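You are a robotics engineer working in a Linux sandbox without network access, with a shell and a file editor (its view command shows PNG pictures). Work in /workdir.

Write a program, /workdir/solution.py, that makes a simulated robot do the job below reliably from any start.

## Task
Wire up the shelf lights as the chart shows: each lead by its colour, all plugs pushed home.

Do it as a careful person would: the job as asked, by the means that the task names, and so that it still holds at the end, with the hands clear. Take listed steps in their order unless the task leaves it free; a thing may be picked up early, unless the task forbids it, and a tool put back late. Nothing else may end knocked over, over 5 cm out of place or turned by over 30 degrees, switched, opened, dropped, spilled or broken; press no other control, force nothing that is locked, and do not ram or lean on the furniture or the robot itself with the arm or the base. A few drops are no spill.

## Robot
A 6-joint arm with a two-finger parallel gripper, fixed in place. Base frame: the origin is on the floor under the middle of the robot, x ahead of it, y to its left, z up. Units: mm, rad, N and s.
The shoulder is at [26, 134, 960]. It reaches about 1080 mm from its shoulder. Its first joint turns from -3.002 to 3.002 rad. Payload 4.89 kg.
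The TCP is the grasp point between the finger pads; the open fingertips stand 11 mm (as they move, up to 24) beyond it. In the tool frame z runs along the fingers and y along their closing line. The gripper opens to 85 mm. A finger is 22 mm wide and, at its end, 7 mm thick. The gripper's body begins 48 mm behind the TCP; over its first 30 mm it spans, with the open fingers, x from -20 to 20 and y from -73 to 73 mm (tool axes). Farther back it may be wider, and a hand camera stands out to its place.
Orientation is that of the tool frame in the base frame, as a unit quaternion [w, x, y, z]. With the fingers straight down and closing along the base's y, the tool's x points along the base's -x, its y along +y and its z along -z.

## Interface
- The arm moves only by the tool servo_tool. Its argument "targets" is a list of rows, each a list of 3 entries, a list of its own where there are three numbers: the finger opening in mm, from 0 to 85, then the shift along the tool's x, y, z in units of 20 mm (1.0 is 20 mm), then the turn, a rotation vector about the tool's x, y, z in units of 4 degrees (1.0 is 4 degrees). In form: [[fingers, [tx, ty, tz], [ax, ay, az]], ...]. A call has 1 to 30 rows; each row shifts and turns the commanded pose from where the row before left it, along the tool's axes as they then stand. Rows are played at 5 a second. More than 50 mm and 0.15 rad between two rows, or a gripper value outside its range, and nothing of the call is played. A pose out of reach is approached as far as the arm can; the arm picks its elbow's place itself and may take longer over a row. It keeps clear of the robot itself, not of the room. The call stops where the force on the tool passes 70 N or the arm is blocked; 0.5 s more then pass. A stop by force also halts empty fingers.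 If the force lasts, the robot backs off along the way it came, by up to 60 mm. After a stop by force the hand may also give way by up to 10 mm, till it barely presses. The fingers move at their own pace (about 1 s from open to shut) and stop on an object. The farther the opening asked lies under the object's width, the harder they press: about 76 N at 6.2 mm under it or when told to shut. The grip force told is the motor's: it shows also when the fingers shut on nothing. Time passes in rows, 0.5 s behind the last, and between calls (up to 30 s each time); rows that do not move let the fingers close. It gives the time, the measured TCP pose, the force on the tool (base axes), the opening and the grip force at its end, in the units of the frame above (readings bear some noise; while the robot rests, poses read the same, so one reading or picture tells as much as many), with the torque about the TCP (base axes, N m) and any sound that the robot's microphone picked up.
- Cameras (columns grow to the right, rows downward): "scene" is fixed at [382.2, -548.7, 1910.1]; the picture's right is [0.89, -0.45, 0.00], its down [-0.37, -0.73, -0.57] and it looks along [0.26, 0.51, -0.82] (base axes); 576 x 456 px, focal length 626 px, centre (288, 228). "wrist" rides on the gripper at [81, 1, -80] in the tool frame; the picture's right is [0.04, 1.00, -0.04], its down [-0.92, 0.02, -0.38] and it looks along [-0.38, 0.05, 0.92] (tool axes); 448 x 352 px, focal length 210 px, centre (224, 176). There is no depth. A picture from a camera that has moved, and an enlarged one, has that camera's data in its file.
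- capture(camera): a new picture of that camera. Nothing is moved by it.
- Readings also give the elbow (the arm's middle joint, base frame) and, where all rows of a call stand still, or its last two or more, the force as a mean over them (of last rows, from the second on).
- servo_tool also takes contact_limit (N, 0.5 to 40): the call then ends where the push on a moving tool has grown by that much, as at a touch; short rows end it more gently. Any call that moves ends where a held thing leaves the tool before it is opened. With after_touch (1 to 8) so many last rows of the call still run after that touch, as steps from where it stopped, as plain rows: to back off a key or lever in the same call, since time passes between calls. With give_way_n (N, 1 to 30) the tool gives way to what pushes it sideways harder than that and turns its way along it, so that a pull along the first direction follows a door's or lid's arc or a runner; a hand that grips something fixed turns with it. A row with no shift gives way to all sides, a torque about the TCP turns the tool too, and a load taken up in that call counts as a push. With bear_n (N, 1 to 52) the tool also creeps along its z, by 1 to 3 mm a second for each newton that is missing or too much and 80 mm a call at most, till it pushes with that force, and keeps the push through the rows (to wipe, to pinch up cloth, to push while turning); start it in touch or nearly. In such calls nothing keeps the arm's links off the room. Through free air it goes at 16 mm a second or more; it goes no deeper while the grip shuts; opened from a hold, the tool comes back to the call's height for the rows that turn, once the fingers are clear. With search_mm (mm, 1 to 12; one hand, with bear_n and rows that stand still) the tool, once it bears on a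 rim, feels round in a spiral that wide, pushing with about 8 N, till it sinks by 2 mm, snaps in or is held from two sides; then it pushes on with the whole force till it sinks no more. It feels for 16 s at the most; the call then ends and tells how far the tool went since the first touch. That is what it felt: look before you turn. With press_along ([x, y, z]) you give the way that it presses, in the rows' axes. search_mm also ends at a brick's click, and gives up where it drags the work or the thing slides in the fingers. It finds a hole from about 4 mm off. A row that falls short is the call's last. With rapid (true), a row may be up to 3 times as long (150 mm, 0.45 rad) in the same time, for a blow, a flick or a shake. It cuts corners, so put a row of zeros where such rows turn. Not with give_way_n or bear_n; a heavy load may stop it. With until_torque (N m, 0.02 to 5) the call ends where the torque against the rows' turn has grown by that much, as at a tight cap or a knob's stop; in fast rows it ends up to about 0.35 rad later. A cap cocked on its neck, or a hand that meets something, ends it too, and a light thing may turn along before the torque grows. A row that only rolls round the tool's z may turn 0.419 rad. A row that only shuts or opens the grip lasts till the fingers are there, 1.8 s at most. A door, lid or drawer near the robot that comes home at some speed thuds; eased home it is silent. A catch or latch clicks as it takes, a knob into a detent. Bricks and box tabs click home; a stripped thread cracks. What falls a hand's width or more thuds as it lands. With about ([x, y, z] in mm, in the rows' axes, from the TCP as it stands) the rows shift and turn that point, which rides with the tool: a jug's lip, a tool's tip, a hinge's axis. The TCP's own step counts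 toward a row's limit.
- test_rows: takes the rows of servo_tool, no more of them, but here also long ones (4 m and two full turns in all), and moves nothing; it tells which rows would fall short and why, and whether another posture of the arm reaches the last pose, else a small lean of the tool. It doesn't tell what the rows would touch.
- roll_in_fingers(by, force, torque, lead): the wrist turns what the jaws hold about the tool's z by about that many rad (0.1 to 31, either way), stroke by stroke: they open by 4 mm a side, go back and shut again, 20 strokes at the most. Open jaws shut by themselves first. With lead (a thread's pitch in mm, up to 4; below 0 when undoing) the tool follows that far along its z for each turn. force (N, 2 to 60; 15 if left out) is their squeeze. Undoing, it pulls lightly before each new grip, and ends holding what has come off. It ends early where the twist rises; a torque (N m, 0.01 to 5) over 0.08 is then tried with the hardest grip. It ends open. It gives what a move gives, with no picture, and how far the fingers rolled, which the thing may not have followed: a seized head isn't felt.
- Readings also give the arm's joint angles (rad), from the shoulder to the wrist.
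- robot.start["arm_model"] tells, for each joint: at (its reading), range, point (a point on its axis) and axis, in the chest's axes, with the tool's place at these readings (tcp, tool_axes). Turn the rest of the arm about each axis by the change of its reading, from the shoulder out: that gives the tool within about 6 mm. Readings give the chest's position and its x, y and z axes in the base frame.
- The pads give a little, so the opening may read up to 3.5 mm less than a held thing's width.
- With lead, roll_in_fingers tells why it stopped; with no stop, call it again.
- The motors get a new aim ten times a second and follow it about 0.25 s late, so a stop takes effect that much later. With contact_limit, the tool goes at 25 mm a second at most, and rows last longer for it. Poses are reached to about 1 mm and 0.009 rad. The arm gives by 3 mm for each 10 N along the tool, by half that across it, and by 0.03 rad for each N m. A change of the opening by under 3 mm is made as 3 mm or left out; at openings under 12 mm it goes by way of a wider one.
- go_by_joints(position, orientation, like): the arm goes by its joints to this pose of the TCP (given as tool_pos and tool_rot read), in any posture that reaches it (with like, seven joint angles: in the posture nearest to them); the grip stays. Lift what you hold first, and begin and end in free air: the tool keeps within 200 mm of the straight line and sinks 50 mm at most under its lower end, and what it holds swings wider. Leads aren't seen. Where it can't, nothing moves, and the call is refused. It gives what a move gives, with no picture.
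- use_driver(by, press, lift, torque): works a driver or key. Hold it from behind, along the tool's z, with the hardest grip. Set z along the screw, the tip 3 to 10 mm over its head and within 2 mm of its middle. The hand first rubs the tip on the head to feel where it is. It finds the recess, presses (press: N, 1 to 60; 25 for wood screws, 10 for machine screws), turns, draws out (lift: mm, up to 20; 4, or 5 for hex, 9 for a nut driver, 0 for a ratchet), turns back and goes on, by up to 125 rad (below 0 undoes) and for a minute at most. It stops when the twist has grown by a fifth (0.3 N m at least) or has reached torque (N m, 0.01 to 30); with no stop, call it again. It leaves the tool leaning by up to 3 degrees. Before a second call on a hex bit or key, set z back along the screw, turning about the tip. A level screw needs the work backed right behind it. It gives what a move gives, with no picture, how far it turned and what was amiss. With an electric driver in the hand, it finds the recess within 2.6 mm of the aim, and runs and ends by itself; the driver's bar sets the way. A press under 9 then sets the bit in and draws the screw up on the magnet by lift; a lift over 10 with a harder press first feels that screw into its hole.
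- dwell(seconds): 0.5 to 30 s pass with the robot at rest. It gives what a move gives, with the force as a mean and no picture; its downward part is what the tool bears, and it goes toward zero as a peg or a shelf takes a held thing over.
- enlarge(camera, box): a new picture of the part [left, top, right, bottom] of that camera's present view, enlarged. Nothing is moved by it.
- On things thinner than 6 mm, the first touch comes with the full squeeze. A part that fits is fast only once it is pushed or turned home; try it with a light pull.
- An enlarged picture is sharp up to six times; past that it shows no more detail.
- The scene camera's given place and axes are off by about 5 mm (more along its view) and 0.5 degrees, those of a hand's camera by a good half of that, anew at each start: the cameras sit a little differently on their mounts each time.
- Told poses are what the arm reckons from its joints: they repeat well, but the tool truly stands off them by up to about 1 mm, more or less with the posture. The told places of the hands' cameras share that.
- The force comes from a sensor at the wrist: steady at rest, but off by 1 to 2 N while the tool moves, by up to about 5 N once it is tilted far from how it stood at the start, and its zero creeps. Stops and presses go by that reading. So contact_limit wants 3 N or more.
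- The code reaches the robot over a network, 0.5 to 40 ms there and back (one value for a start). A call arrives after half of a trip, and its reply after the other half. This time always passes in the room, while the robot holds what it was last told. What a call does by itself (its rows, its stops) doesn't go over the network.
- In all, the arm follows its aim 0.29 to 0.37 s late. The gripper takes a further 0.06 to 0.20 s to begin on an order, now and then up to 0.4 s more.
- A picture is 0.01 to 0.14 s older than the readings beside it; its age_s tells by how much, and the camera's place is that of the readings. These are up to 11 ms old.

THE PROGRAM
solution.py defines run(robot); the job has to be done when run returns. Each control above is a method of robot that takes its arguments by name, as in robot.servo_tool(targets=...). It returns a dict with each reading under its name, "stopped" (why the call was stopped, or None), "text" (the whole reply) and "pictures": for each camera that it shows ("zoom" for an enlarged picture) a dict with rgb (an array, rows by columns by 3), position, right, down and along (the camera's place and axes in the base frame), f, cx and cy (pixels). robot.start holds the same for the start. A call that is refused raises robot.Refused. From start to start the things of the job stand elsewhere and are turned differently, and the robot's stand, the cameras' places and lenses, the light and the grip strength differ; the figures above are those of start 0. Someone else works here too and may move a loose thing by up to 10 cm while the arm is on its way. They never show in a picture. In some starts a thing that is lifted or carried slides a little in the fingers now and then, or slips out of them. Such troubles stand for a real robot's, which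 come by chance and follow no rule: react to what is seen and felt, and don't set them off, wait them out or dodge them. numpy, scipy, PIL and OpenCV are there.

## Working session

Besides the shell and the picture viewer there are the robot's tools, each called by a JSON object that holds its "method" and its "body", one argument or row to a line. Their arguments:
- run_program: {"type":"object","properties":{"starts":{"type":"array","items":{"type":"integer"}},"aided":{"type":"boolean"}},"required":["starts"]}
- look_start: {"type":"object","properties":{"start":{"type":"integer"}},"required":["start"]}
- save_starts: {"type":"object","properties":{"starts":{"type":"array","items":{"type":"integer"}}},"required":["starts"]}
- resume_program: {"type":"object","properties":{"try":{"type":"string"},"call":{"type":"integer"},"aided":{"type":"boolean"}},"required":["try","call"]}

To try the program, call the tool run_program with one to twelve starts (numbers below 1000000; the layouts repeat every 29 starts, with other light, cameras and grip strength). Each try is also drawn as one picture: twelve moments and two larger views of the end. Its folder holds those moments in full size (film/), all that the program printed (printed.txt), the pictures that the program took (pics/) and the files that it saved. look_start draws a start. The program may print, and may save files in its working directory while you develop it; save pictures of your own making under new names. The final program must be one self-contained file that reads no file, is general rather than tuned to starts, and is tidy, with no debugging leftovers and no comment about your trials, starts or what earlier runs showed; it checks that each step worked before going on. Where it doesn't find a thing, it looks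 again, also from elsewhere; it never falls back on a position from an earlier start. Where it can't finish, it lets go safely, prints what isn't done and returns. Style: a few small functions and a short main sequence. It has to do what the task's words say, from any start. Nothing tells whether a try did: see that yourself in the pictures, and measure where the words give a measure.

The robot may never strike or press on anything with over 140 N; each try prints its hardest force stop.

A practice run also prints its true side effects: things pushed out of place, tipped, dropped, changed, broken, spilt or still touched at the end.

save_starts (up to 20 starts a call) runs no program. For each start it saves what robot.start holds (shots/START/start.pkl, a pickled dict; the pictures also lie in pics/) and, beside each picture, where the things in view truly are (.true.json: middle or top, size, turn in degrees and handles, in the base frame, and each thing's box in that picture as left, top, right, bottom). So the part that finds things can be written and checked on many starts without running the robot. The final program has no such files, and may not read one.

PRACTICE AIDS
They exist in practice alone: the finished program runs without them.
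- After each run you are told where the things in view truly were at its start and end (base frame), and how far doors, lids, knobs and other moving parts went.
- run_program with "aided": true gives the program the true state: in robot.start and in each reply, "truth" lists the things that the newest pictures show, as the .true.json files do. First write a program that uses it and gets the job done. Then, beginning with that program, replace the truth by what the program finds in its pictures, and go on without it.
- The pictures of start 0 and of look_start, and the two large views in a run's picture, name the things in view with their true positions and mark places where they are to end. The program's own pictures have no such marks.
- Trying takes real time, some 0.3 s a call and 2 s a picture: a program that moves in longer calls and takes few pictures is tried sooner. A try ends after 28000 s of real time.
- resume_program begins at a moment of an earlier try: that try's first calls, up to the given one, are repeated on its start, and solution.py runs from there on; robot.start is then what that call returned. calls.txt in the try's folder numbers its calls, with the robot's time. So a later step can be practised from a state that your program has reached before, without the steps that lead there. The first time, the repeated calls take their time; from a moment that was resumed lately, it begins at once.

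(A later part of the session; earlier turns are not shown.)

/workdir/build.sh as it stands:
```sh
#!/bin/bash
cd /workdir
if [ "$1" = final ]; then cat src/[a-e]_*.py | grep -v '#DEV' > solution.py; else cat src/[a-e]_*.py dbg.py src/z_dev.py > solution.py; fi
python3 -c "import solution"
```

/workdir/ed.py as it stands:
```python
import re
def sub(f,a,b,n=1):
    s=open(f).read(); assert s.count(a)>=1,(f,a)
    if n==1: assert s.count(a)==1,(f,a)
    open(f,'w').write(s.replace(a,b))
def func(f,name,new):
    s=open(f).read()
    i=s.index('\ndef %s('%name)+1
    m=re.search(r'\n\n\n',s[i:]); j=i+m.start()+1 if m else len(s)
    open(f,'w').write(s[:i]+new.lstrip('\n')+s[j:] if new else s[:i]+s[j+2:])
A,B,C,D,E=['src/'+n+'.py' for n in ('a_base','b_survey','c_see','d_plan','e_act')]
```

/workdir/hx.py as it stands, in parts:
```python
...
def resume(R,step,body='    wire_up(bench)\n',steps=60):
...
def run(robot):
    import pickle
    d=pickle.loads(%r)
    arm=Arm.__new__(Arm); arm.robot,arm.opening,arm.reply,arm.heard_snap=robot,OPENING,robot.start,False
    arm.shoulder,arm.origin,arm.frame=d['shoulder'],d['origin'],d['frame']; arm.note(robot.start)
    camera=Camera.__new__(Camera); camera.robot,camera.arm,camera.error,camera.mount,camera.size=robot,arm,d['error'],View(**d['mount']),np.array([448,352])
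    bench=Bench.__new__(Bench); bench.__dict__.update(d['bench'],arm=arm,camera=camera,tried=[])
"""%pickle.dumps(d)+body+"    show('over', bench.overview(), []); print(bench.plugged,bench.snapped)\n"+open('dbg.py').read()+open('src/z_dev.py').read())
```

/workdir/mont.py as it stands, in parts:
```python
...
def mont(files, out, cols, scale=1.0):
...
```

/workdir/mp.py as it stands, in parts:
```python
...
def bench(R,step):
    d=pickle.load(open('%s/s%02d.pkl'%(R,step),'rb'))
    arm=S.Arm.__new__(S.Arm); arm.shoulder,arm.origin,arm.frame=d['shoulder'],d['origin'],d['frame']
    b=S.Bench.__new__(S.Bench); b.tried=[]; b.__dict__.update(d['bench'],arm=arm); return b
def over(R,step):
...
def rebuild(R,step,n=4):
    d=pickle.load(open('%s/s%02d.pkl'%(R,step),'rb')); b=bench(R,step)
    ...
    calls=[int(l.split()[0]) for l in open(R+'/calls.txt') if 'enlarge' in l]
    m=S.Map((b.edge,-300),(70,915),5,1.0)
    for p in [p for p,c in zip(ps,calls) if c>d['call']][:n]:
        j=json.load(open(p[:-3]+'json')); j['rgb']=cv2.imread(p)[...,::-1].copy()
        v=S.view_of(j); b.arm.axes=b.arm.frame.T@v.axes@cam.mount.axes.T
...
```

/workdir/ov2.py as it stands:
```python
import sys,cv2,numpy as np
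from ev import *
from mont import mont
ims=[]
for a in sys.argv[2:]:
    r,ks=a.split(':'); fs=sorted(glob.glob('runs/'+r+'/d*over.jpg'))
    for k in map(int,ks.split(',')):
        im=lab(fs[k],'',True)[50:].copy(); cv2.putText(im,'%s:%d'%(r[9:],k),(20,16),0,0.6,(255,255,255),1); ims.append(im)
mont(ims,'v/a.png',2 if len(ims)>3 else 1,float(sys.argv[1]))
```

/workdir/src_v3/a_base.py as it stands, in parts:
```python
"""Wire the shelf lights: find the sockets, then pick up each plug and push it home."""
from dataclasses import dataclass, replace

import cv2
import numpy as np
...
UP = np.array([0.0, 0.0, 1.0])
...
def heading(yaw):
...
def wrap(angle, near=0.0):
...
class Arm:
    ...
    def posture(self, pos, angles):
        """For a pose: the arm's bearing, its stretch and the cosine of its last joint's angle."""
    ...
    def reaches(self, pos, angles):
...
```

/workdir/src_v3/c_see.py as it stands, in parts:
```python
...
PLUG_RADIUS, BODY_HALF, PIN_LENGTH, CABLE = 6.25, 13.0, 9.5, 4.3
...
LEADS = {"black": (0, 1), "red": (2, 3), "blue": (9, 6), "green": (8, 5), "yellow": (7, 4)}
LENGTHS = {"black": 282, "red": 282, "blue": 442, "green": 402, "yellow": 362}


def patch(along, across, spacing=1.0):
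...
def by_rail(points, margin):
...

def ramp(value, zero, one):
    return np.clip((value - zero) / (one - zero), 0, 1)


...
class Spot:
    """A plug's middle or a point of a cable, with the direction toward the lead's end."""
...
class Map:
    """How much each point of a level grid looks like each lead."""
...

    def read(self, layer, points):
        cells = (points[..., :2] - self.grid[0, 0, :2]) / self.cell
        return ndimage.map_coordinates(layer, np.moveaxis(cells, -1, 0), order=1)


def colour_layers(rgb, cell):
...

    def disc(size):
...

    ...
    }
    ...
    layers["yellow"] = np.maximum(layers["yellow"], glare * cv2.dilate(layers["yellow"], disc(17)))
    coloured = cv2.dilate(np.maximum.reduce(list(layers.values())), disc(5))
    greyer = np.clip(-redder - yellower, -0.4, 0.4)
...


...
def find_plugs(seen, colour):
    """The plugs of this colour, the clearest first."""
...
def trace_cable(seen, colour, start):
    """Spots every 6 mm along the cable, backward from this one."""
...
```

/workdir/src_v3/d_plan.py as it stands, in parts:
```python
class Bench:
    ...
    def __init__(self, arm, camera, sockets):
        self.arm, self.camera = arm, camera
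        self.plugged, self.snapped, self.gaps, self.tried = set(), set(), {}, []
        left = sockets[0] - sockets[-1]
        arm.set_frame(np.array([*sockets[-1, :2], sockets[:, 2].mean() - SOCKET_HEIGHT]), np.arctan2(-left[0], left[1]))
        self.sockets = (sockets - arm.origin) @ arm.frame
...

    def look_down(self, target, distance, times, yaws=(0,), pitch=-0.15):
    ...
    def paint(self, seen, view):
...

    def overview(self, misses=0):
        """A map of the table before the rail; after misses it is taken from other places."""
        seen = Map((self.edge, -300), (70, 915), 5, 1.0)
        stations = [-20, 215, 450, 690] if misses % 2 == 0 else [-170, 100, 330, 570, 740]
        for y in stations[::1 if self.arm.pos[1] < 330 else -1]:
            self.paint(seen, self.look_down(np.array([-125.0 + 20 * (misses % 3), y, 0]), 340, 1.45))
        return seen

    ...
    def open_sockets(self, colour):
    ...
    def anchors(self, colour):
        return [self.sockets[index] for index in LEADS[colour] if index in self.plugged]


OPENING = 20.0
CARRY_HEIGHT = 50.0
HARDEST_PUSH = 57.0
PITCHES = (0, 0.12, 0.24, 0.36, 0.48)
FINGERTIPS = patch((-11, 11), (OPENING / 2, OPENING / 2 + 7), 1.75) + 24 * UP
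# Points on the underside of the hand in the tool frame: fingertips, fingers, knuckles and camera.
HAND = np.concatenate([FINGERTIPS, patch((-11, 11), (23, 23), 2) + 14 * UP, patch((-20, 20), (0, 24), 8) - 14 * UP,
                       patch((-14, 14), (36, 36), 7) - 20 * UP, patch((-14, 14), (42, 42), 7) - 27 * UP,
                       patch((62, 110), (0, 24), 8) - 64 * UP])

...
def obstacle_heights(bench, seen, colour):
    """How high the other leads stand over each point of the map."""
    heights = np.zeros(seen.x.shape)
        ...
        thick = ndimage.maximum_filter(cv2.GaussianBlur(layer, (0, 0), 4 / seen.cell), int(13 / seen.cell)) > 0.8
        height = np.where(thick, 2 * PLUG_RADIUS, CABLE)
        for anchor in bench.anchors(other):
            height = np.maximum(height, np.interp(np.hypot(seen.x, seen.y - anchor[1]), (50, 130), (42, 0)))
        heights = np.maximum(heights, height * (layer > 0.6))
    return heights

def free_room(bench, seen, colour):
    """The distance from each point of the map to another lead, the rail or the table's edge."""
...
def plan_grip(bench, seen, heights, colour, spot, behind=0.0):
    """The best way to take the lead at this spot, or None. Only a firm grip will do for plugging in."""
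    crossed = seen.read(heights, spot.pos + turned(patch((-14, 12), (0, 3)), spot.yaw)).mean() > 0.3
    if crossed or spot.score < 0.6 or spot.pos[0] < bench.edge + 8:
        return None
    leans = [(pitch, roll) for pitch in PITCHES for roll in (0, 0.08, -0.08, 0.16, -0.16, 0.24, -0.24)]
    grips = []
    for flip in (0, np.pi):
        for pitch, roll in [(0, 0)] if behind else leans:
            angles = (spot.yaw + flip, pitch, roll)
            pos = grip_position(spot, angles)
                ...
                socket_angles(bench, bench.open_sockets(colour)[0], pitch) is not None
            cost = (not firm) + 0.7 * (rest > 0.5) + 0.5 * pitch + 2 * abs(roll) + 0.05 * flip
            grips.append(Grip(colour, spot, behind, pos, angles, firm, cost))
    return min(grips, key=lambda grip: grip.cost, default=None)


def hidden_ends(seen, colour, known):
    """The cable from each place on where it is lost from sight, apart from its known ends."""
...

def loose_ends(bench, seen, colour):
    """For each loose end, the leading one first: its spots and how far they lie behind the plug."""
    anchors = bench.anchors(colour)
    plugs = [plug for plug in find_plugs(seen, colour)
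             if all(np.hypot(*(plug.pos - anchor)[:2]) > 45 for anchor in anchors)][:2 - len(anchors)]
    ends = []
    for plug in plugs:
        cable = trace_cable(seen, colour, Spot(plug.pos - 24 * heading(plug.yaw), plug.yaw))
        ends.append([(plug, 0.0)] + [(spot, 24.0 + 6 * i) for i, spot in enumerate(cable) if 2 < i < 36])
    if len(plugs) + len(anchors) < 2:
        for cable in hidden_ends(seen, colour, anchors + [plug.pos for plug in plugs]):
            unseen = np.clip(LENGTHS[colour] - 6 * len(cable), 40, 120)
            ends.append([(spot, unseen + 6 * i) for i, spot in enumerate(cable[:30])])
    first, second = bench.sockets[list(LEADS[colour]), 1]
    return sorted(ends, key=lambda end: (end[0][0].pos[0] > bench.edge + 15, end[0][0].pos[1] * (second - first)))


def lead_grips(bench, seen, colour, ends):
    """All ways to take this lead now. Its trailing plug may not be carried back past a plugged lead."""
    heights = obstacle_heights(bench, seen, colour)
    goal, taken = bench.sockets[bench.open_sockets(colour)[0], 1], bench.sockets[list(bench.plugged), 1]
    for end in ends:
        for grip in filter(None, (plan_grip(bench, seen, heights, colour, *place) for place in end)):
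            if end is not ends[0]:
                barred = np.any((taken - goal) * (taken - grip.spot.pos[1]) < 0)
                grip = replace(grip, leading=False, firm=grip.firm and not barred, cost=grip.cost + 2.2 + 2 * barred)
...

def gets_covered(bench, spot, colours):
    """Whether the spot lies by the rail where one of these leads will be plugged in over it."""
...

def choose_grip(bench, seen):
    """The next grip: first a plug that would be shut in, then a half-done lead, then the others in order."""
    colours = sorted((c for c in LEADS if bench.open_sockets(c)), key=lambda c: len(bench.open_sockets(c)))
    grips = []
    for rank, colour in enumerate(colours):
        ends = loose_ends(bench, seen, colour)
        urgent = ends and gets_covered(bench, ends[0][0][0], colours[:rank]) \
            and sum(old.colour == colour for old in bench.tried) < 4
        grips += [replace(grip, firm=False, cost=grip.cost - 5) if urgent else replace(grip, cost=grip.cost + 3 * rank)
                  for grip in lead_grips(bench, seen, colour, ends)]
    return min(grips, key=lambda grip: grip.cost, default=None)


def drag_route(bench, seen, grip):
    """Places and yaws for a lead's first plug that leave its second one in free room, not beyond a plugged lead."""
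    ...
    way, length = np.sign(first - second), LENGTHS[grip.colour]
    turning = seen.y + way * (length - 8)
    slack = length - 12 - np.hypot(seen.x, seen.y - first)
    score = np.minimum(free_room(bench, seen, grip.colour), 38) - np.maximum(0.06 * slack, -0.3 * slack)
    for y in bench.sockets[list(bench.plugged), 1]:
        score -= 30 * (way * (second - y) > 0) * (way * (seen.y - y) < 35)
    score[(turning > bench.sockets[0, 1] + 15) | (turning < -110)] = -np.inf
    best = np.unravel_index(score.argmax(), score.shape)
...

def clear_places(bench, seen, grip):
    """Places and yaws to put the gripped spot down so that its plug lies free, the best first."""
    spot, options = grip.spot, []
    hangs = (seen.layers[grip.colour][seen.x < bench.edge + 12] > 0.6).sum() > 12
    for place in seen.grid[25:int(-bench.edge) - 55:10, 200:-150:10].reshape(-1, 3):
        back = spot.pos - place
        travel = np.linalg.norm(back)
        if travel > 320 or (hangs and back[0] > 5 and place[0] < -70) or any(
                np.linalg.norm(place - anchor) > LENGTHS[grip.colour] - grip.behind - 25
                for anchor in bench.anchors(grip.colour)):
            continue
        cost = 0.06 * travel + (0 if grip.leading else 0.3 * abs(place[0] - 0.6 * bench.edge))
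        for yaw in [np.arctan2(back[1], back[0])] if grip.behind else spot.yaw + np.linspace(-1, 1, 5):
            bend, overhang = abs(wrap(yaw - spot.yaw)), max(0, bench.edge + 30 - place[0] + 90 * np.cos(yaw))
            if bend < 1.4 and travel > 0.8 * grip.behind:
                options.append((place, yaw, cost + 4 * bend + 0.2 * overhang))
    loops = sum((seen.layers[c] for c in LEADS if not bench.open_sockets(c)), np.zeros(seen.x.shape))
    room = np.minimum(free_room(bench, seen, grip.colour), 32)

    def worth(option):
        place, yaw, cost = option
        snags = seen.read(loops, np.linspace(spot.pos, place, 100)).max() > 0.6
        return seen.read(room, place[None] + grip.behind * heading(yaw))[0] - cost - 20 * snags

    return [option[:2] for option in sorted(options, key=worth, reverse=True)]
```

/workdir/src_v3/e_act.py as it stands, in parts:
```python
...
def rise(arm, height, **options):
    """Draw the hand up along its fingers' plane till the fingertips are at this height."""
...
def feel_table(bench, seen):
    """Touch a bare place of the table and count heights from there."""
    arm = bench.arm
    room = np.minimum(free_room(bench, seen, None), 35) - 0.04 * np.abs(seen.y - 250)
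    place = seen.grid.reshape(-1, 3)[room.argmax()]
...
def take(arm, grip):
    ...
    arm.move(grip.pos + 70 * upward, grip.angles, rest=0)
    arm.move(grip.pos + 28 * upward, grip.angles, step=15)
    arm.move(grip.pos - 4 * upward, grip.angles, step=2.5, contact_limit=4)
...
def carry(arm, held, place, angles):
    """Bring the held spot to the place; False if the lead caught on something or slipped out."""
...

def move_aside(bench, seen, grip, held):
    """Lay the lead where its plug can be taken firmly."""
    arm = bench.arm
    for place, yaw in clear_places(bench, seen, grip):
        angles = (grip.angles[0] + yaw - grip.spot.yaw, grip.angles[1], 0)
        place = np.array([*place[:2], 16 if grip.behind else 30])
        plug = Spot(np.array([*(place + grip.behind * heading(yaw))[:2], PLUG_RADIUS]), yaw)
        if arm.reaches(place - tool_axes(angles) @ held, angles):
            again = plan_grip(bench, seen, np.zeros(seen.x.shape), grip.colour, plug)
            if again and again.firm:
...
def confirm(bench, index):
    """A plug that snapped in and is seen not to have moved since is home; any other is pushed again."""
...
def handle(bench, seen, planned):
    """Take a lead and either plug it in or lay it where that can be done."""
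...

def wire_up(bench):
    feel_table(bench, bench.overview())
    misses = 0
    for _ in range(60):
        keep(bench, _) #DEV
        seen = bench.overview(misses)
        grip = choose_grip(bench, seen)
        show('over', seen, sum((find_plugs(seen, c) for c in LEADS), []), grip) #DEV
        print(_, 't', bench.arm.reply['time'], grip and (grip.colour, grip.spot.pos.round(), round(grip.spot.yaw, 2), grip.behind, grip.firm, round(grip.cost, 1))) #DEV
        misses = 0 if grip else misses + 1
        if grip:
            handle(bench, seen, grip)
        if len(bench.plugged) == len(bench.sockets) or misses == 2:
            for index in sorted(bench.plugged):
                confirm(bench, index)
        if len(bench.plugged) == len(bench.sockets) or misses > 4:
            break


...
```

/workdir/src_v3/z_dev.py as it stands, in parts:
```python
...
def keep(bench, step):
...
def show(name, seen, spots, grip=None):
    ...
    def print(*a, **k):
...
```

```bash
cd /workdir && cat > e1.py <<'E'
from ed import *
sub(C,"cv2.dilate(np.maximum.reduce(list(layers.values())), disc(5))","cv2.dilate(np.maximum.reduce(list(layers.values())), disc(5 * cell))")
sub(D,'''        self.plugged, self.snapped, self.gaps, self.tried = set(), set(), {}, []
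''','''        self.plugged, self.snapped, self.gaps, self.tried = set(), set(), {}, []
        self.misses = 0  # overviews in a row that gave no grip
''')
sub(D,'''    def overview(self, misses=0):''','''    def overview(self):''')
sub(D,"Map((self.edge, -300), (70, 915), 5, 1.0)","Map((self.edge, -250), (70, 915), 5, 1.0)")
sub(D,"if misses % 2 == 0 else [-170,","if self.misses % 2 == 0 else [-130,")
sub(D,"20 * (misses % 3)","20 * (self.misses % 3)")
sub(D,'''        return [self.sockets[index] for index in LEADS[colour] if index in self.plugged]
''','''        return [self.sockets[index] for index in LEADS[colour] if index in self.plugged]

    def queue(self):
        """The leads still to be plugged in, a half-done one first."""
        return sorted((c for c in LEADS if self.open_sockets(c)), key=lambda c: len(self.open_sockets(c)))

    def loops_before(self, colour):
        """Where the leads that come before this one will lie once they are plugged in."""
        queue, turn = self.queue(), np.linspace(0, np.pi, 200)
        spans = [self.sockets[list(LEADS[c]), 1] for c in queue[:queue.index(colour)]]
        return [np.column_stack([-LOOP_DEPTH * np.sin(turn), (a + b + (a - b) * np.cos(turn)) / 2]) for a, b in spans]
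''')
sub(C,'''"yellow": 362}
''','''"yellow": 362}
LOOP_DEPTH = 128.0
''')
sub(C,'''    def read(self, layer, points):
        cells = (points[..., :2] - self.grid[0, 0, :2]) / self.cell
        return ndimage.map_coordinates(layer, np.moveaxis(cells, -1, 0), order=1)
''','''    def cells(self, points):
        return np.moveaxis(points[..., :2] - self.grid[0, 0, :2], -1, 0) / self.cell

    def read(self, layer, points):
        return ndimage.map_coordinates(layer, self.cells(points), order=1)
''')
sub(C,'''def ramp(''','''def apart(points, other):
    """The distance as seen from above."""
    return np.linalg.norm(points[..., :2] - other[..., :2], axis=-1)


def ramp(''')
sub(C,'''    def cells(self, points):
        return np.moveaxis(points[..., :2] - self.grid[0, 0, :2], -1, 0) / self.cell

    def read(self, layer, points):
        return ndimage.map_coordinates(layer, self.cells(points), order=1)
''','''    def read(self, layer, points):
        cells = (points[..., :2] - self.grid[0, 0, :2]) / self.cell
        return ndimage.map_coordinates(layer, np.moveaxis(cells, -1, 0), order=1)
''')
func(D,'hidden_ends','''
def hidden_end(bench, seen, colour, known):
    """Like a loose end, for one whose plug is not made out: it begins farthest from the known end."""
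    labels, _ = ndimage.label((seen.layers[colour] > 0.5) & ~by_rail(seen.grid, 30))
    points = seen.grid[(labels > 0) & (np.bincount(labels.flat)[labels] > 120)]
    points = points[np.all([apart(points, end) < LENGTHS[colour] for end in known], axis=0)].reshape(-1, 3)
    if not len(points):
        return []
    origin = known[0] if known else points.mean(axis=0)
    far = points[apart(points, origin).argmax()]
    tip, back = (points[apart(points, far) < reach].mean(axis=0) for reach in (6, 25))
    cable = trace_cable(seen, colour, Spot(tip, np.arctan2(tip[1] - back[1], tip[0] - back[0])))
    hanging = np.clip(LENGTHS[colour] - max(apart(tip, origin), 6 * len(cable)), 30, 130)
    unseen = hanging if tip[0] < bench.edge + 15 else 10
    return [(spot, unseen + 6 * i) for i, spot in enumerate(cable[:30])]
''')
func(D,'loose_ends','''
def loose_ends(bench, seen, colour):
    """For each loose end, the leading one first: its spots and how far they lie behind the plug."""
    anchors, ends = bench.anchors(colour), []
    plugs = [plug for plug in find_plugs(seen, colour)
             if all(45 < apart(plug.pos, anchor) < LENGTHS[colour] + 20 for anchor in anchors)][:2 - len(anchors)]
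    for plug in plugs:
        cable = trace_cable(seen, colour, Spot(plug.pos - 24 * heading(plug.yaw), plug.yaw))
        ends.append([(plug, 0.0)] + [(spot, 24.0 + 6 * i) for i, spot in enumerate(cable[:36])])
    if len(plugs) + len(anchors) < 2:
        ends.append(hidden_end(bench, seen, colour, anchors + [plug.pos for plug in plugs]))
    first, second = bench.sockets[list(LEADS[colour]), 1]
    return sorted(filter(None, ends),
                  key=lambda end: (end[0][0].pos[0] > bench.edge + 15, end[0][0].pos[1] * (second - first)))


def study(bench):
    """An overview, with a closer look at each end of the next lead that it leaves in doubt."""
    seen = bench.overview()
    for (spot, behind), *_ in loose_ends(bench, seen, bench.queue()[0]):
        if behind or spot.score < 0.72:
            print('   closer', spot, behind) #DEV
            bench.paint(seen, bench.look_down(spot.pos, 200, 2.4))
    return seen
''')
sub(D,"if crossed or spot.score < 0.6 or spot.pos[0] < bench.edge + 8:","if crossed or spot.score < 0.6 or spot.pos[0] < bench.edge + 8 or 0 < behind < 40:")
sub(D,'''        for anchor in bench.anchors(other):
            height = np.maximum(height, np.interp(np.hypot(seen.x, seen.y - anchor[1]), (50, 130), (42, 0)))
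''','''        yields = bench.misses > 1 and not bench.open_sockets(other)
        height = height * (not yields)
        for anchor in bench.anchors(other):
            height = np.maximum(height, np.interp(apart(seen.grid, anchor), (30, 35) if yields else (50, 130), (42, 0)))
''')
sub(D,'''        height = np.where(thick, 2 * PLUG_RADIUS, CABLE)
        yields = bench.misses > 1 and not bench.open_sockets(other)
        height = height * (not yields)
''','''        yields = bench.misses > 1 and not bench.open_sockets(other)
        height = 0 if yields else np.where(thick, 2 * PLUG_RADIUS, CABLE)
''')
sub(D,'"""How high the other leads stand over each point of the map."""','"""How high the other leads stand over the map. After misses the hand may brush a finished loop aside."""')
func(D,'gets_covered','''
def gets_covered(bench, colour, spot):
    """Whether the next loop will lie on this plug, or the loops to come will shut it in by the rail."""
    gaps = [apart(loop, spot.pos).min() for loop in bench.loops_before(colour)]
    return bool(gaps) and (gaps[0] < 22 or (spot.pos[0] > -50 and min(gaps) < 110))
''')
func(D,'choose_grip','''
def choose_grip(bench, seen):
    """The next grip: first a plug that would be covered, then the next lead. Poor ones wait for more misses."""
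    grips = []
    for rank, colour in enumerate(bench.queue()):
        ends = loose_ends(bench, seen, colour)
        urgent = ends and gets_covered(bench, colour, ends[0][0][0]) \\
            and sum(old.colour == colour for old in bench.tried) < 4
        grips += [replace(grip, firm=False, cost=grip.cost - 3) if urgent else
                  replace(grip, cost=grip.cost + rank + 5 * bool(rank)) for grip in lead_grips(bench, seen, colour, ends)]
    return min((grip for grip in grips if grip.cost < 3 + 3 * bench.misses), key=lambda grip: grip.cost, default=None)
''')
sub(D,'''    turning = seen.y + way * (length - 8)
    slack = length - 12 - np.hypot(seen.x, seen.y - first)
    score = np.minimum(free_room(bench, seen, grip.colour), 38) - np.maximum(0.06 * slack, -0.3 * slack)
''','''    slack = length - 48 - np.hypot(seen.x, seen.y - first)
    turning = first + way * (15 + 3 * np.maximum(slack, 0))
    score = np.minimum(free_room(bench, seen, grip.colour), 38) - np.maximum(0.15 * slack, -slack)
''')
sub(D,"turning > bench.sockets[0, 1] + 15","turning > bench.sockets[0, 1] + 20")
func(D,'clear_places','''
def clear_places(bench, seen, grip):
    """Places and yaws to put the gripped spot down so that its plug lies free and stays there, the best first."""
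    spot, length, options = grip.spot, LENGTHS[grip.colour], []
    anchors, loops = bench.anchors(grip.colour), bench.loops_before(grip.colour)
    hangs = (seen.layers[grip.colour][seen.x < bench.edge + 12] > 0.6).sum() > 12
    finished = sum((seen.layers[c] for c in LEADS if not bench.open_sockets(c)), np.zeros(seen.x.shape))
    room = free_room(bench, seen, grip.colour)
    for place in seen.grid[25:int(-bench.edge) - 55:10, 150:-150:10].reshape(-1, 3):
        back, travel = spot.pos - place, apart(spot.pos, place)
        if not 0.8 * grip.behind < travel < 320 or (hangs and back[0] > 5 and place[0] < -70) \\
                or any(apart(place, anchor) > length - grip.behind - 25 for anchor in anchors):
            continue
        snags = seen.read(finished, np.linspace(spot.pos, place, 100)).max() > 0.6
        effort = 0.06 * travel + 20 * snags + (0 if grip.leading else 0.3 * abs(place[0] - 0.6 * bench.edge))
        for yaw in [np.arctan2(back[1], back[0])] if grip.behind else spot.yaw + np.linspace(-1, 1, 5):
            plug, bend = place + grip.behind * heading(yaw), abs(wrap(yaw - spot.yaw))
            free = min(32, seen.read(room, plug[None])[0], *(apart(loop, plug).min() for loop in loops))
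            overhang = max(0, bench.edge + 30 - place[0] + 90 * np.cos(yaw))
            spring = sum(max(0, 0.76 * length - apart(plug, anchor)) for anchor in anchors)
            if bend < 1.4:
                options.append((effort + 4 * bend + 0.2 * overhang + 0.3 * spring - free, place, yaw))
    return [option[1:] for option in sorted(options, key=lambda option: option[0])]
''')
func(E,'wire_up','''
def wire_up(bench):
    feel_table(bench, bench.overview())
    for _ in range(60):
        keep(bench, _) #DEV
        seen = study(bench)
        grip = choose_grip(bench, seen)
        show('over', seen, sum((find_plugs(seen, c) for c in LEADS), []), grip) #DEV
        print(_, 't', bench.arm.reply['time'], grip and (grip.colour, grip.spot.pos.round(), round(grip.spot.yaw, 2), round(grip.behind), grip.firm, round(grip.cost, 1))) #DEV
        if grip:
            handle(bench, seen, grip)
        bench.misses = 0 if grip else bench.misses + 1
        if not bench.queue() or bench.misses == 3:
            for index in sorted(bench.plugged):
                confirm(bench, index)
        if not bench.queue() or bench.misses > 4:
            break
''')
sub('mp.py',"m=S.Map((b.edge,-300),(70,915),5,1.0)\n    for p in","m=S.Map((b.edge,-250),(70,915),5,1.0)\n    for p in")
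sub('mp.py',"b.tried=[];","b.tried=[]; b.misses=0;")
sub('hx.py',"tried=[])","tried=[],misses=0)")
E
python3 e1.py && ./build.sh && cat > t8.py <<'E'
from mp import *
import sys,time
for a in sys.argv[1:]:
    r,ks=a.split(':')
    for k in map(int,ks.split(',')):
        b,m=rebuild('runs/'+r,k)
        for b.misses in range(5):
            t=time.time(); g=S.choose_grip(b,m)
            if g: break
        print(r,k,b.misses,g and (g.colour,g.spot.pos[:2].round(),round(g.spot.yaw,2),round(g.behind),g.firm,round(g.cost,1)),round(time.time()-t,1),end=' ')
        if g and not g.firm: t=time.time(); print([(p[:2].round().tolist(),round(y,2)) for p,y in S.clear_places(b,m,g)[:2]],round(time.time()-t,1),end='')
        print()
E
python3 t8.py 029_start14:0,2,4,6,10 029_start15:2,3,4 029_start18:1,2,7
```

```text
029_start14 0 0 ('yellow', array([-48., 307.]), 4.14, 0, False, -3.0) 0.8 [([-123.0, 340.0], 4.14), ([-123.0, 350.0], 4.14)] 0.3
029_start14 2 0 ('yellow', array([-48., 307.]), 4.14, 0, False, -3.0) 0.7 [([-123.0, 340.0], 4.14), ([-123.0, 350.0], 4.14)] 0.2
029_start14 4 0 ('green', array([-102.,  208.]), 4.99, 0, False, -3.0) 0.5 [([-83.0, 210.0], 4.99), ([-83.0, 200.0], 4.99)] 0.1
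029_start14 6 0 ('green', array([-101.,  207.]), 4.96, 0, True, 0.7) 0.4 
029_start14 10 2 ('yellow', array([-47., 305.]), 4.12, 0, True, 0.2) 0.2 
029_start15 2 0 ('yellow', array([-47., 550.]), 5.0, 150, False, -2.0) 0.8 [([-134.0, 690.0], -1.02), ([-124.0, 700.0], -1.1)] 0.1
029_start15 3 0 ('yellow', array([-47., 549.]), 5.0, 150, False, -2.0) 0.8 [([-134.0, 690.0], -1.02), ([-124.0, 700.0], -1.1)] 0.1
029_start15 4 0 ('yellow', array([-47., 549.]), 4.99, 150, False, -2.0) 0.7 [([-134.0, 690.0], -1.02), ([-124.0, 700.0], -1.1)] 0.1
029_start18 1 2 ('red', array([-82., 180.]), 2.16, 42, False, 7.0) 0.7 [([-65.0, 150.0], 2.09), ([-65.0, 140.0], 1.97)] 0.1
029_start18 2 2 ('red', array([-82., 181.]), 2.07, 0, True, 6.0) 0.7 
029_start18 7 0 ('green', array([-20., -60.]), 5.52, 0, False, -2.6) 0.6 [([-65.0, -90.0], 5.52), ([-75.0, -60.0], 5.52)] 0.1
```

```bash
cd /workdir && cat > e1.py <<'E'
from ed import *
s=open(D).read(); a=s.index('\n    def loops_before'); b=s.index('\n\nOPENING =')
open(D,'w').write(s[:a]+'''
    def earlier(self, colour):
        """The leads that are plugged in before this one."""
        return set(LEADS) - set(self.queue()[self.queue().index(colour):])
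'''+s[b:])
sub(D,'''def free_room(''','''def loop_heights(bench, seen, colours):
    """How high these leads will stand over the map once they are plugged in."""
    loops = np.zeros(seen.x.shape, np.uint8)
    for colour in colours:
        first, second = bench.sockets[list(LEADS[colour])] - seen.grid[0, 0]
        cv2.ellipse(loops, (((first[1] + second[1]) / 2, first[0]), (abs(first[1] - second[1]), 2 * LOOP_DEPTH), 0), 1, 14)
    return loops * np.interp(-seen.x, (50, 115), (42, CABLE))


def free_room(''')
func(D,'gets_covered','''
def gets_covered(bench, seen, colour, plug):
    """Whether the rail or the next lead's loop will keep the fingers from this plug."""
    heights = loop_heights(bench, seen, bench.earlier(bench.queue()[1]))
    return plan_grip(bench, seen, heights, colour, plug) is None
''')
func(D,'choose_grip','''
def choose_grip(bench, seen):
    """The next grip: first a plug that would be covered, then the next lead. Poor ones wait for more misses."""
    grips = []
    for rank, colour in enumerate(bench.queue()):
        ends = loose_ends(bench, seen, colour)
        urgent = rank and ends and gets_covered(bench, seen, colour, ends[0][0][0]) \\
            and sum(old.colour == colour for old in bench.tried) < 4
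        grips += [replace(grip, firm=False, cost=grip.cost - 3) if urgent and grip.leading else
                  replace(grip, cost=grip.cost + rank + 5 * bool(rank)) for grip in lead_grips(bench, seen, colour, ends)]
    return min((grip for grip in grips if grip.cost < 3 + 3 * bench.misses), key=lambda grip: grip.cost, default=None)
''')
sub(D,"    anchors, loops = bench.anchors(grip.colour), bench.loops_before(grip.colour)\n","")
sub(D,"spot, length, options = grip.spot, LENGTHS[grip.colour], []","spot, length, anchors, options = grip.spot, LENGTHS[grip.colour], bench.anchors(grip.colour), []")
sub(D,"def clear_places(bench, seen, grip):","def clear_places(bench, seen, grip, loops):")
sub(D,"    room = free_room(bench, seen, grip.colour)\n","    room = np.minimum(free_room(bench, seen, grip.colour), ndimage.distance_transform_edt(loops == 0) + 5)\n")
sub(D,"free = min(32, seen.read(room, plug[None])[0], *(apart(loop, plug).min() for loop in loops))","free = min(32, seen.read(room, plug[None])[0])")
sub(E,'''    arm = bench.arm
    for place, yaw in clear_places(bench, seen, grip):''','''    arm, loops = bench.arm, loop_heights(bench, seen, bench.earlier(grip.colour))
    for place, yaw in clear_places(bench, seen, grip, loops):''')
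sub(E,"np.zeros(seen.x.shape), grip.colour, plug)","loops, grip.colour, plug)")
E
python3 e1.py && ./build.sh && cat > t8.py <<'E'
from mp import *
from mont import mont
import sys,time
ims=[]
for a in sys.argv[1:]:
    r,ks=a.split(':')
    for k in map(int,ks.split(',')):
        b,m=rebuild('runs/'+r,k)
        for b.misses in range(5):
            t=time.time(); g=S.choose_grip(b,m)
            if g: break
        print(r,k,b.misses,g and (g.colour,g.spot.pos[:2].round(),round(g.spot.yaw,2),round(g.behind),g.firm,round(g.cost,1)),round(time.time()-t,1),end=' ')
        S.rise=lambda *a,**k:False
        if g and not g.firm: t=time.time(); S.move_aside(b,m,g,17*S.UP); print(round(time.time()-t,1),end=' ')
        else: print()
        im=m.rgb[...,::-1].copy(); im[S.loop_heights(b,m,S.LEADS)>0]//=2; ims.append(im[::-1,::-1][50:].copy())
mont(ims,'v/a.png',2,0.7)
E
python3 t8.py 029_start14:0,2,4,6,10 029_start15:0,2,3,4,17,19 029_start18:7
```

```text
029_start14 0 0 ('black', array([-178.,  156.]), 2.15, 0, True, 0.0) 0.8 
029_start14 2 0 ('red', array([-32., 208.]), 0.8, 0, True, 0.2) 0.7 
029_start14 4 0 ('yellow', array([-48., 307.]), 4.14, 0, False, -3.0) 0.6    aside [-123.  340.   30.] 4.14
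0.1 029_start14 6 0 ('green', array([-101.,  207.]), 4.96, 0, True, 0.7) 0.4 
029_start14 10 2 ('yellow', array([-47., 305.]), 4.12, 0, True, 0.2) 0.2 
029_start15 0 0 ('yellow', array([-47., 549.]), 5.02, 150, False, -2.0) 0.8 0.2 029_start15 2 0 ('yellow', array([-47., 550.]), 5.0, 150, False, -2.0) 0.8 0.2 029_start15 3 0 ('yellow', array([-47., 549.]), 5.0, 150, False, -2.0) 0.8 0.2 029_start15 4 0 ('yellow', array([-47., 549.]), 4.99, 150, False, -2.0) 0.7 0.2 029_start15 17 0 ('yellow', array([-54., 572.]), 4.95, 174, False, -2.0) 0.4 0.1 029_start15 19 2 ('yellow', array([-130.,  422.]), 1.07, 0, True, 6.0) 0.2 
029_start18 7 0 ('black', array([-124.,  575.]), -1.54, 118, False, 1.0) 0.6 0.0 
```

View /workdir/v/a.png

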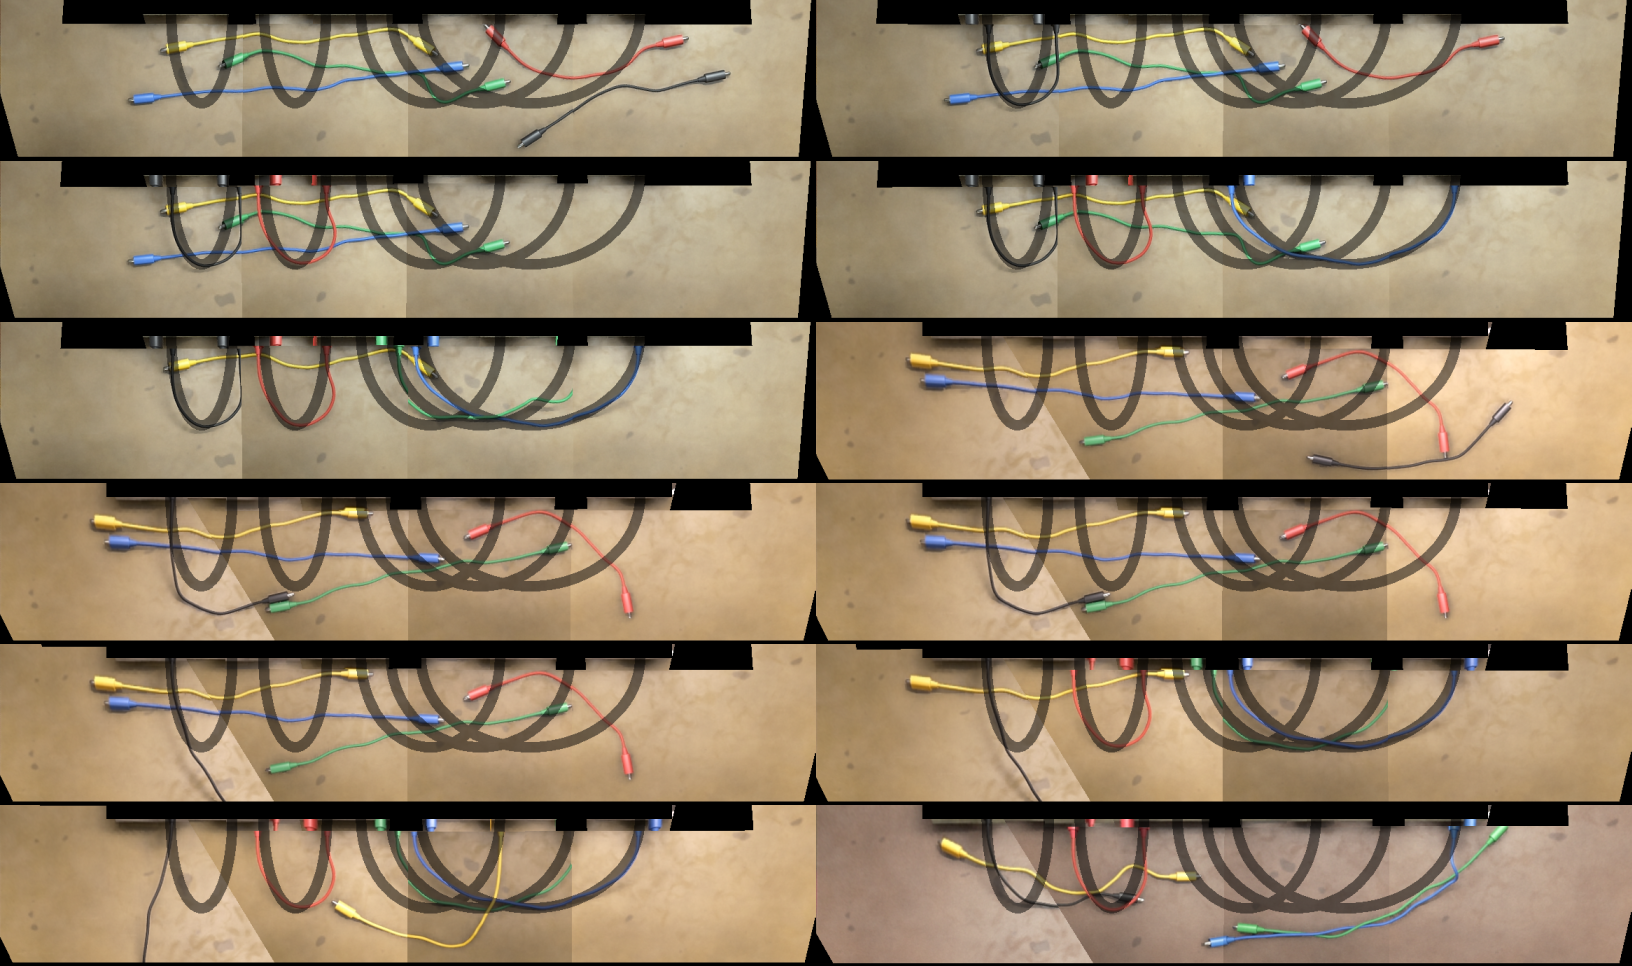

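```bash
cd /workdir && cat > e1.py <<'E'
from ed import *
func(E,'move_aside','''
def move_aside(bench, seen, grip, held):
    pose = aside_pose(bench, seen, grip)
    if pose: print('   aside', pose[0], np.round(pose[1][0] - grip.angles[0] + grip.spot.yaw, 2)) #DEV
    if pose and rise(bench.arm, pose[0][2] - 4, contact_limit=6):
        carry(bench.arm, held, *pose)
''')
s=open(D).read(); a=s.index('def gets_covered'); b=s.index('def drag_route')
tail=s[a:b]
open(D,'w').write(s[:a]+s[b:]+'''

def aside_pose(bench, seen, grip):
    """A place and orientation for the gripped spot from which its plug can be taken firmly, or None."""
    loops = loop_heights(bench, seen, bench.earlier(grip.colour))
    for heights, (place, yaw) in product((loops, 0 * loops), clear_places(bench, seen, grip, loops)):
        angles = (grip.angles[0] + yaw - grip.spot.yaw, grip.angles[1], 0)
        place = np.array([*place[:2], 16 if grip.behind else 30])
        plug = Spot(np.array([*(place + grip.behind * heading(yaw))[:2], PLUG_RADIUS]), yaw)
        again = bench.arm.reaches(place + 20 * UP, angles) and plan_grip(bench, seen, heights, grip.colour, plug)
        if again and again.firm:
            return place, angles
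    return None


'''+tail.rstrip()+'\n')
sub(D,"    return min((grip for grip in grips if grip.cost < 3 + 3 * bench.misses), key=lambda grip: grip.cost, default=None)\n",
'''    grips = sorted((grip for grip in grips if grip.cost < 3 + 3 * bench.misses), key=lambda grip: grip.cost)
    return next((grip for grip in grips if grip.firm or aside_pose(bench, seen, grip)), None)
''')
sub(A,"from dataclasses import dataclass, replace\n","from dataclasses import dataclass, replace\nfrom itertools import product\n")
E
python3 e1.py && ./build.sh && python3 t8.py 029_start15:0,17 029_start18:7; cat > t7.py <<'E'
from mp import *
for k in (4,19):
    b,m=rebuild('runs/029_start15',k)
    E=S.loose_ends(b,m,'black'); print([[(s.pos[:2].round().tolist(),round(s.yaw,1),round(s.score,2),round(d)) for s,d in e[::4]] for e in E])
    G=list(S.lead_grips(b,m,'black',E)); print([(round(g.behind),S.aside_pose(b,m,g)) for g in G[::3]])
    if E:
      s=E[0][5][0]; print([b.arm.posture(s.pos+49*S.UP,(s.yaw+f,p,0))[1:] for f in (0,np.pi) for p in (0,.24)])
E
python3 t7.py
```

```text
029_start15 0 0 ('yellow', array([-47., 549.]), 5.02, 150, False, -2.0) 1.0    aside [-154.  670.   16.] -0.85
0.2 029_start15 17 0 ('yellow', array([-54., 572.]), 4.95, 174, False, -2.0) 0.5    aside [-184.  680.   16.] -0.69
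0.1 029_start18 7 2 ('blue', array([-175.,  338.]), 1.73, 0, True, 6.0) 0.9 
[[([-202.0, 597.0], -2.6, 1.0, 66), ([-182.0, 609.0], -2.6, 1.34, 90), ([-161.0, 622.0], -2.6, 1.23, 114), ([-142.0, 636.0], -2.6, 1.11, 138), ([-120.0, 645.0], -2.8, 1.13, 162), ([-97.0, 653.0], -2.8, 1.34, 186), ([-74.0, 660.0], -2.9, 1.3, 210), ([-51.0, 666.0], -3.0, 0.55, 234)]]
[(72, (array([-104.,  520.,   16.]), (5.575604170319986, 0, 0))), (90, (array([-84., 540.,  16.]), (5.668829290593836, 0, 0))), (108, (array([-64., 560.,  16.]), (5.76604465578513, 0, 0))), (126, (array([-64., 560.,  16.]), (5.619021644743906, 0, 0))), (144, None), (162, None)]
[(739.3029730978474, -0.9726181512617439), (797.3854511150495, -0.9773050036499942), (739.3029730978474, 0.972618151261744), (686.4454652883145, 0.9702018926821268)]
[[([-202.0, 709.0], 3.0, 1.0, 76), ([-178.0, 706.0], 3.0, 1.49, 100), ([-155.0, 704.0], 3.1, 1.49, 124), ([-131.0, 700.0], 2.9, 1.21, 148), ([-109.0, 691.0], 2.7, 1.35, 172), ([-86.0, 684.0], 2.9, 1.17, 196), ([-62.0, 678.0], 2.9, 1.05, 220), ([-39.0, 673.0], 3.0, 0.86, 244)]]
[]
[(818.7673128200495, -0.5722848142543411), (847.8493091852532, -0.6235374297786482), (818.7673128200495, 0.572284814254341), (793.7309732258049, 0.5390109856754698)]
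```

```bash
cd /workdir && cat > e1.py <<'E'
from ed import *
sub(D,'''    leans = [(pitch, roll) for pitch in PITCHES for roll in (0, 0.08, -0.08, 0.16, -0.16, 0.24, -0.24)]
    grips = []
    for flip in (0, np.pi):
        for pitch, roll in [(0, 0)] if behind else leans:
''','''    grips, rolls = [], [0] if behind else [0, 0.08, -0.08, 0.16, -0.16, 0.24, -0.24]
    for flip, pitch, roll in product((0, np.pi), PITCHES[:4] if behind else PITCHES, rolls):
''')
s=open(D).read(); a=s.index('            angles = (spot.yaw + flip'); b=s.index('    return min(grips, key=lambda grip: grip.cost, default=None)')
open(D,'w').write(s[:a]+''.join(l[4:] for l in s[a:b].splitlines(True))+s[b:])
sub(D,"+ 0.5 * pitch +","+ (2 if behind else 0.5) * pitch +")
sub(E,"grip.angles, step=15)","grip.angles, step=5, contact_limit=5)")
E
python3 e1.py && ./build.sh && python3 t8.py 029_start15:0,19 && python3 -c "
import hx; hx.resume('runs/029_start15',4,steps=7)"
```

```text
029_start15 0 0 ('yellow', array([-47., 549.]), 5.02, 150, False, -2.0) 1.3    aside [-154.  670.   16.] -0.85
0.2 029_start15 19 0 ('black', array([-196.,  708.]), 3.02, 82, False, 1.4) 0.4    aside [-94. 630.  16.] 2.49
0.1 call 169
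```

{"method": "resume_program", "body": {
  "try": "029_start15",
  "call": 169
}}

```text
start 15: the program ran to its end; ended at 595 s after 176 calls; force stops 0; side effects: none; picture: runs/030_start15/film.png
truly, at the start (base frame, mm): black lead middle [582.0, 3.0, 733.0]; black plug middle [609.0, 138.0, 736.0], turned -21.0 degrees; black plug middle [618.0, -126.0, 736.0], turned -152.0 degrees; red lead middle [707.0, 25.0, 733.0]; red plug middle [740.0, 146.0, 736.0], turned -175.0 degrees; red plug middle [597.0, -36.0, 736.0], turned -94.0 degrees; yellow lead middle [830.0, 490.0, 733.0]; yellow plug middle [873.0, 665.0, 736.0], turned 155.0 degrees; yellow plug middle [807.0, 312.0, 736.0], turned -10.0 degrees; green lead middle [705.0, 247.0, 733.0]; green plug middle [710.0, 448.0, 736.0], turned -2.0 degrees; green plug middle [695.0, 45.0, 736.0], turned 176.0 degrees; blue lead middle [779.0, 439.0, 733.0]; blue plug middle [842.0, 651.0, 736.0], turned -11.0 degrees; blue plug middle [722.0, 225.0, 736.0], turned 151.0 degrees
truly, at the end (base frame, mm): black lead middle [847.0, 500.0, 796.0]; black plug middle [876.0, 569.0, 765.0], turned 76.0 degrees; black plug middle [857.0, 484.0, 765.0], turned 73.0 degrees; red lead middle [708.0, 28.0, 733.0]; red plug middle [742.0, 148.0, 736.0], turned -174.0 degrees; red plug middle [597.0, -36.0, 736.0], turned -89.0 degrees; yellow lead middle [756.0, 603.0, 737.0]; yellow plug middle [899.0, 665.0, 738.0], turned -154.0 degrees; yellow plug middle [725.0, 462.0, 736.0], turned -172.0 degrees; green lead middle [704.0, 246.0, 733.0]; green plug middle [702.0, 447.0, 736.0], turned 174.0 degrees; green plug middle [695.0, 45.0, 736.0], turned 173.0 degrees; blue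 lead middle [775.0, 447.0, 733.0]; blue plug middle [828.0, 662.0, 736.0], turned -11.0 degrees; blue plug middle [723.0, 231.0, 736.0], turned 160.0 degrees
{0, 1} {0, 1} failed steps 2 aside 4
```

```bash
cd /workdir && cat runs/030_start15/log.txt | grep -v press | cut -c1-170; python3 ov2.py 0.7 030_start15:0,1,2,3,4,5,6,7;  python3 -c "
import hx; hx.resume('runs/029_start18',1,steps=4)"
```

```text
   closer Spot(pos=array([-202.6,  596. ,    5. ]), yaw=-2.5473008247895184, score=1.0) 66.01361980753293
0 t 279.7 ('yellow', array([-47., 549.,   5.]), 5.0, 150, False, -2.0)
   recheck (array([-45.2, 547.1,   2.2]), array([5. , 0.1, 0. ]), 1.0, False)
   touch -0.2 off [-0.2  0.1 -0. ] width 2.1
   aside [-164.  660.   16.] -0.76
   closer Spot(pos=array([-171.2,  676.9,    5. ]), yaw=-2.9922916222979232, score=1.0) 10
1 t 326.5 ('black', array([-143.,  681.,    5.]), -3.08, 40, False, 1.4)
   recheck (array([-141.4,  682.5,    2.2]), array([0.1, 0.1, 0. ]), 0.95, False)
   touch 0.1 off [0.  0.2 0.1] width 0.3
   FAILED take
   closer Spot(pos=array([-171.1,  676.9,    5. ]), yaw=-2.995972350106701, score=1.0) 10
2 t 359.8 ('black', array([-118.,  679.,    5.]), -3.28, 64, False, 1.6)
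   recheck (array([-118.1,  679.4,    2.2]), array([-0.2,  0.2,  0. ]), 0.98, False)
   touch 0.1 off [0.2 0.2 0.1] width 0.3
   FAILED take
   closer Spot(pos=array([-171.3,  677. ,    5. ]), yaw=-2.9970015080263166, score=1.0) 10
3 t 392.8 ('black', array([-95., 676.,   5.]), -3.28, 88, False, 1.9)
   recheck (array([-100.3,  674. ,    2.2]), array([-0.1,  0.4,  0. ]), 0.95, False)
   touch 0.1 off [0.5 0.6 0.1] width 1.0
   aside [-64. 520.  16.] 1.8
   [call 77 t 409 stopped in row 6: the force on the tool changed by as much as was asked; the commanded pose now lies on the ro [] F [2.9, 1.4, -0.3] w 1.0]
   [call 80 t 415 stopped in row 5: the force on the tool changed by as much as was asked; the commanded pose now lies on the ro [] F [1.3, 1.2, -2.2] w 20.3]
   [call 84 t 422 stopped in row 3: the force on the tool changed by as much as was asked; the commanded pose now lies on the ro ['out of reach, approached as far as the 
   [call 86 t 425  ['out of reach, approached as far as the arm can: row 2 (row 2: joint 3 at its end (1 is at the shoulder); short by 11.0 mm and 0.0 rad)'] F [-0.2, 7.9
   closer Spot(pos=array([-152.8,  633.2,    5. ]), yaw=3.09112771391029, score=1.0) 10
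4 t 438.9 ('black', array([-197.,  633.,    5.]), -2.87, 82, False, 1.0)
   recheck (array([-193.1,  633.9,    2.2]), array([-2.9,  0. ,  0. ]), 0.97, False)
   touch 0.0 off [0.4 0.3 0.1] width 1.0
   aside [-114.  540.   16.] 2.27
5 t 485.9 ('black', array([-164.,  590.,    5.]), 2.36, 0, True, 0.0)
   recheck (array([-164.1,  589.9,    6.2]), array([2.4, 0. , 0. ]), 0.87, True)
   touch 0.0 off [ 0.1 -0.1  0.1] width 14.0
   push snap True -0.3 [-15.4  -7.    3. ] 14.0
   [call 134 t 525 stopped in row 6: the force on the tool changed by as much as was asked; the commanded pose now lies on the ro [] F [-0.7, 0.7, 0.8] w 20.3]
   seat 1 [-1.4 -1.3  0. ] -0.06 0.69
6 t 557.1 ('yellow', array([-71., 543.,   5.]), 5.36, 0, False, -2.3)
   recheck (array([-71.3, 541.9,   6.2]), array([5.4, 0. , 0. ]), 0.96, True)
   touch 3.5 off [-0.3 -0.2  3.5] width 12.9
   aside [-124.  550.   30.] 5.38
{0, 1} {0, 1}
call 100
```

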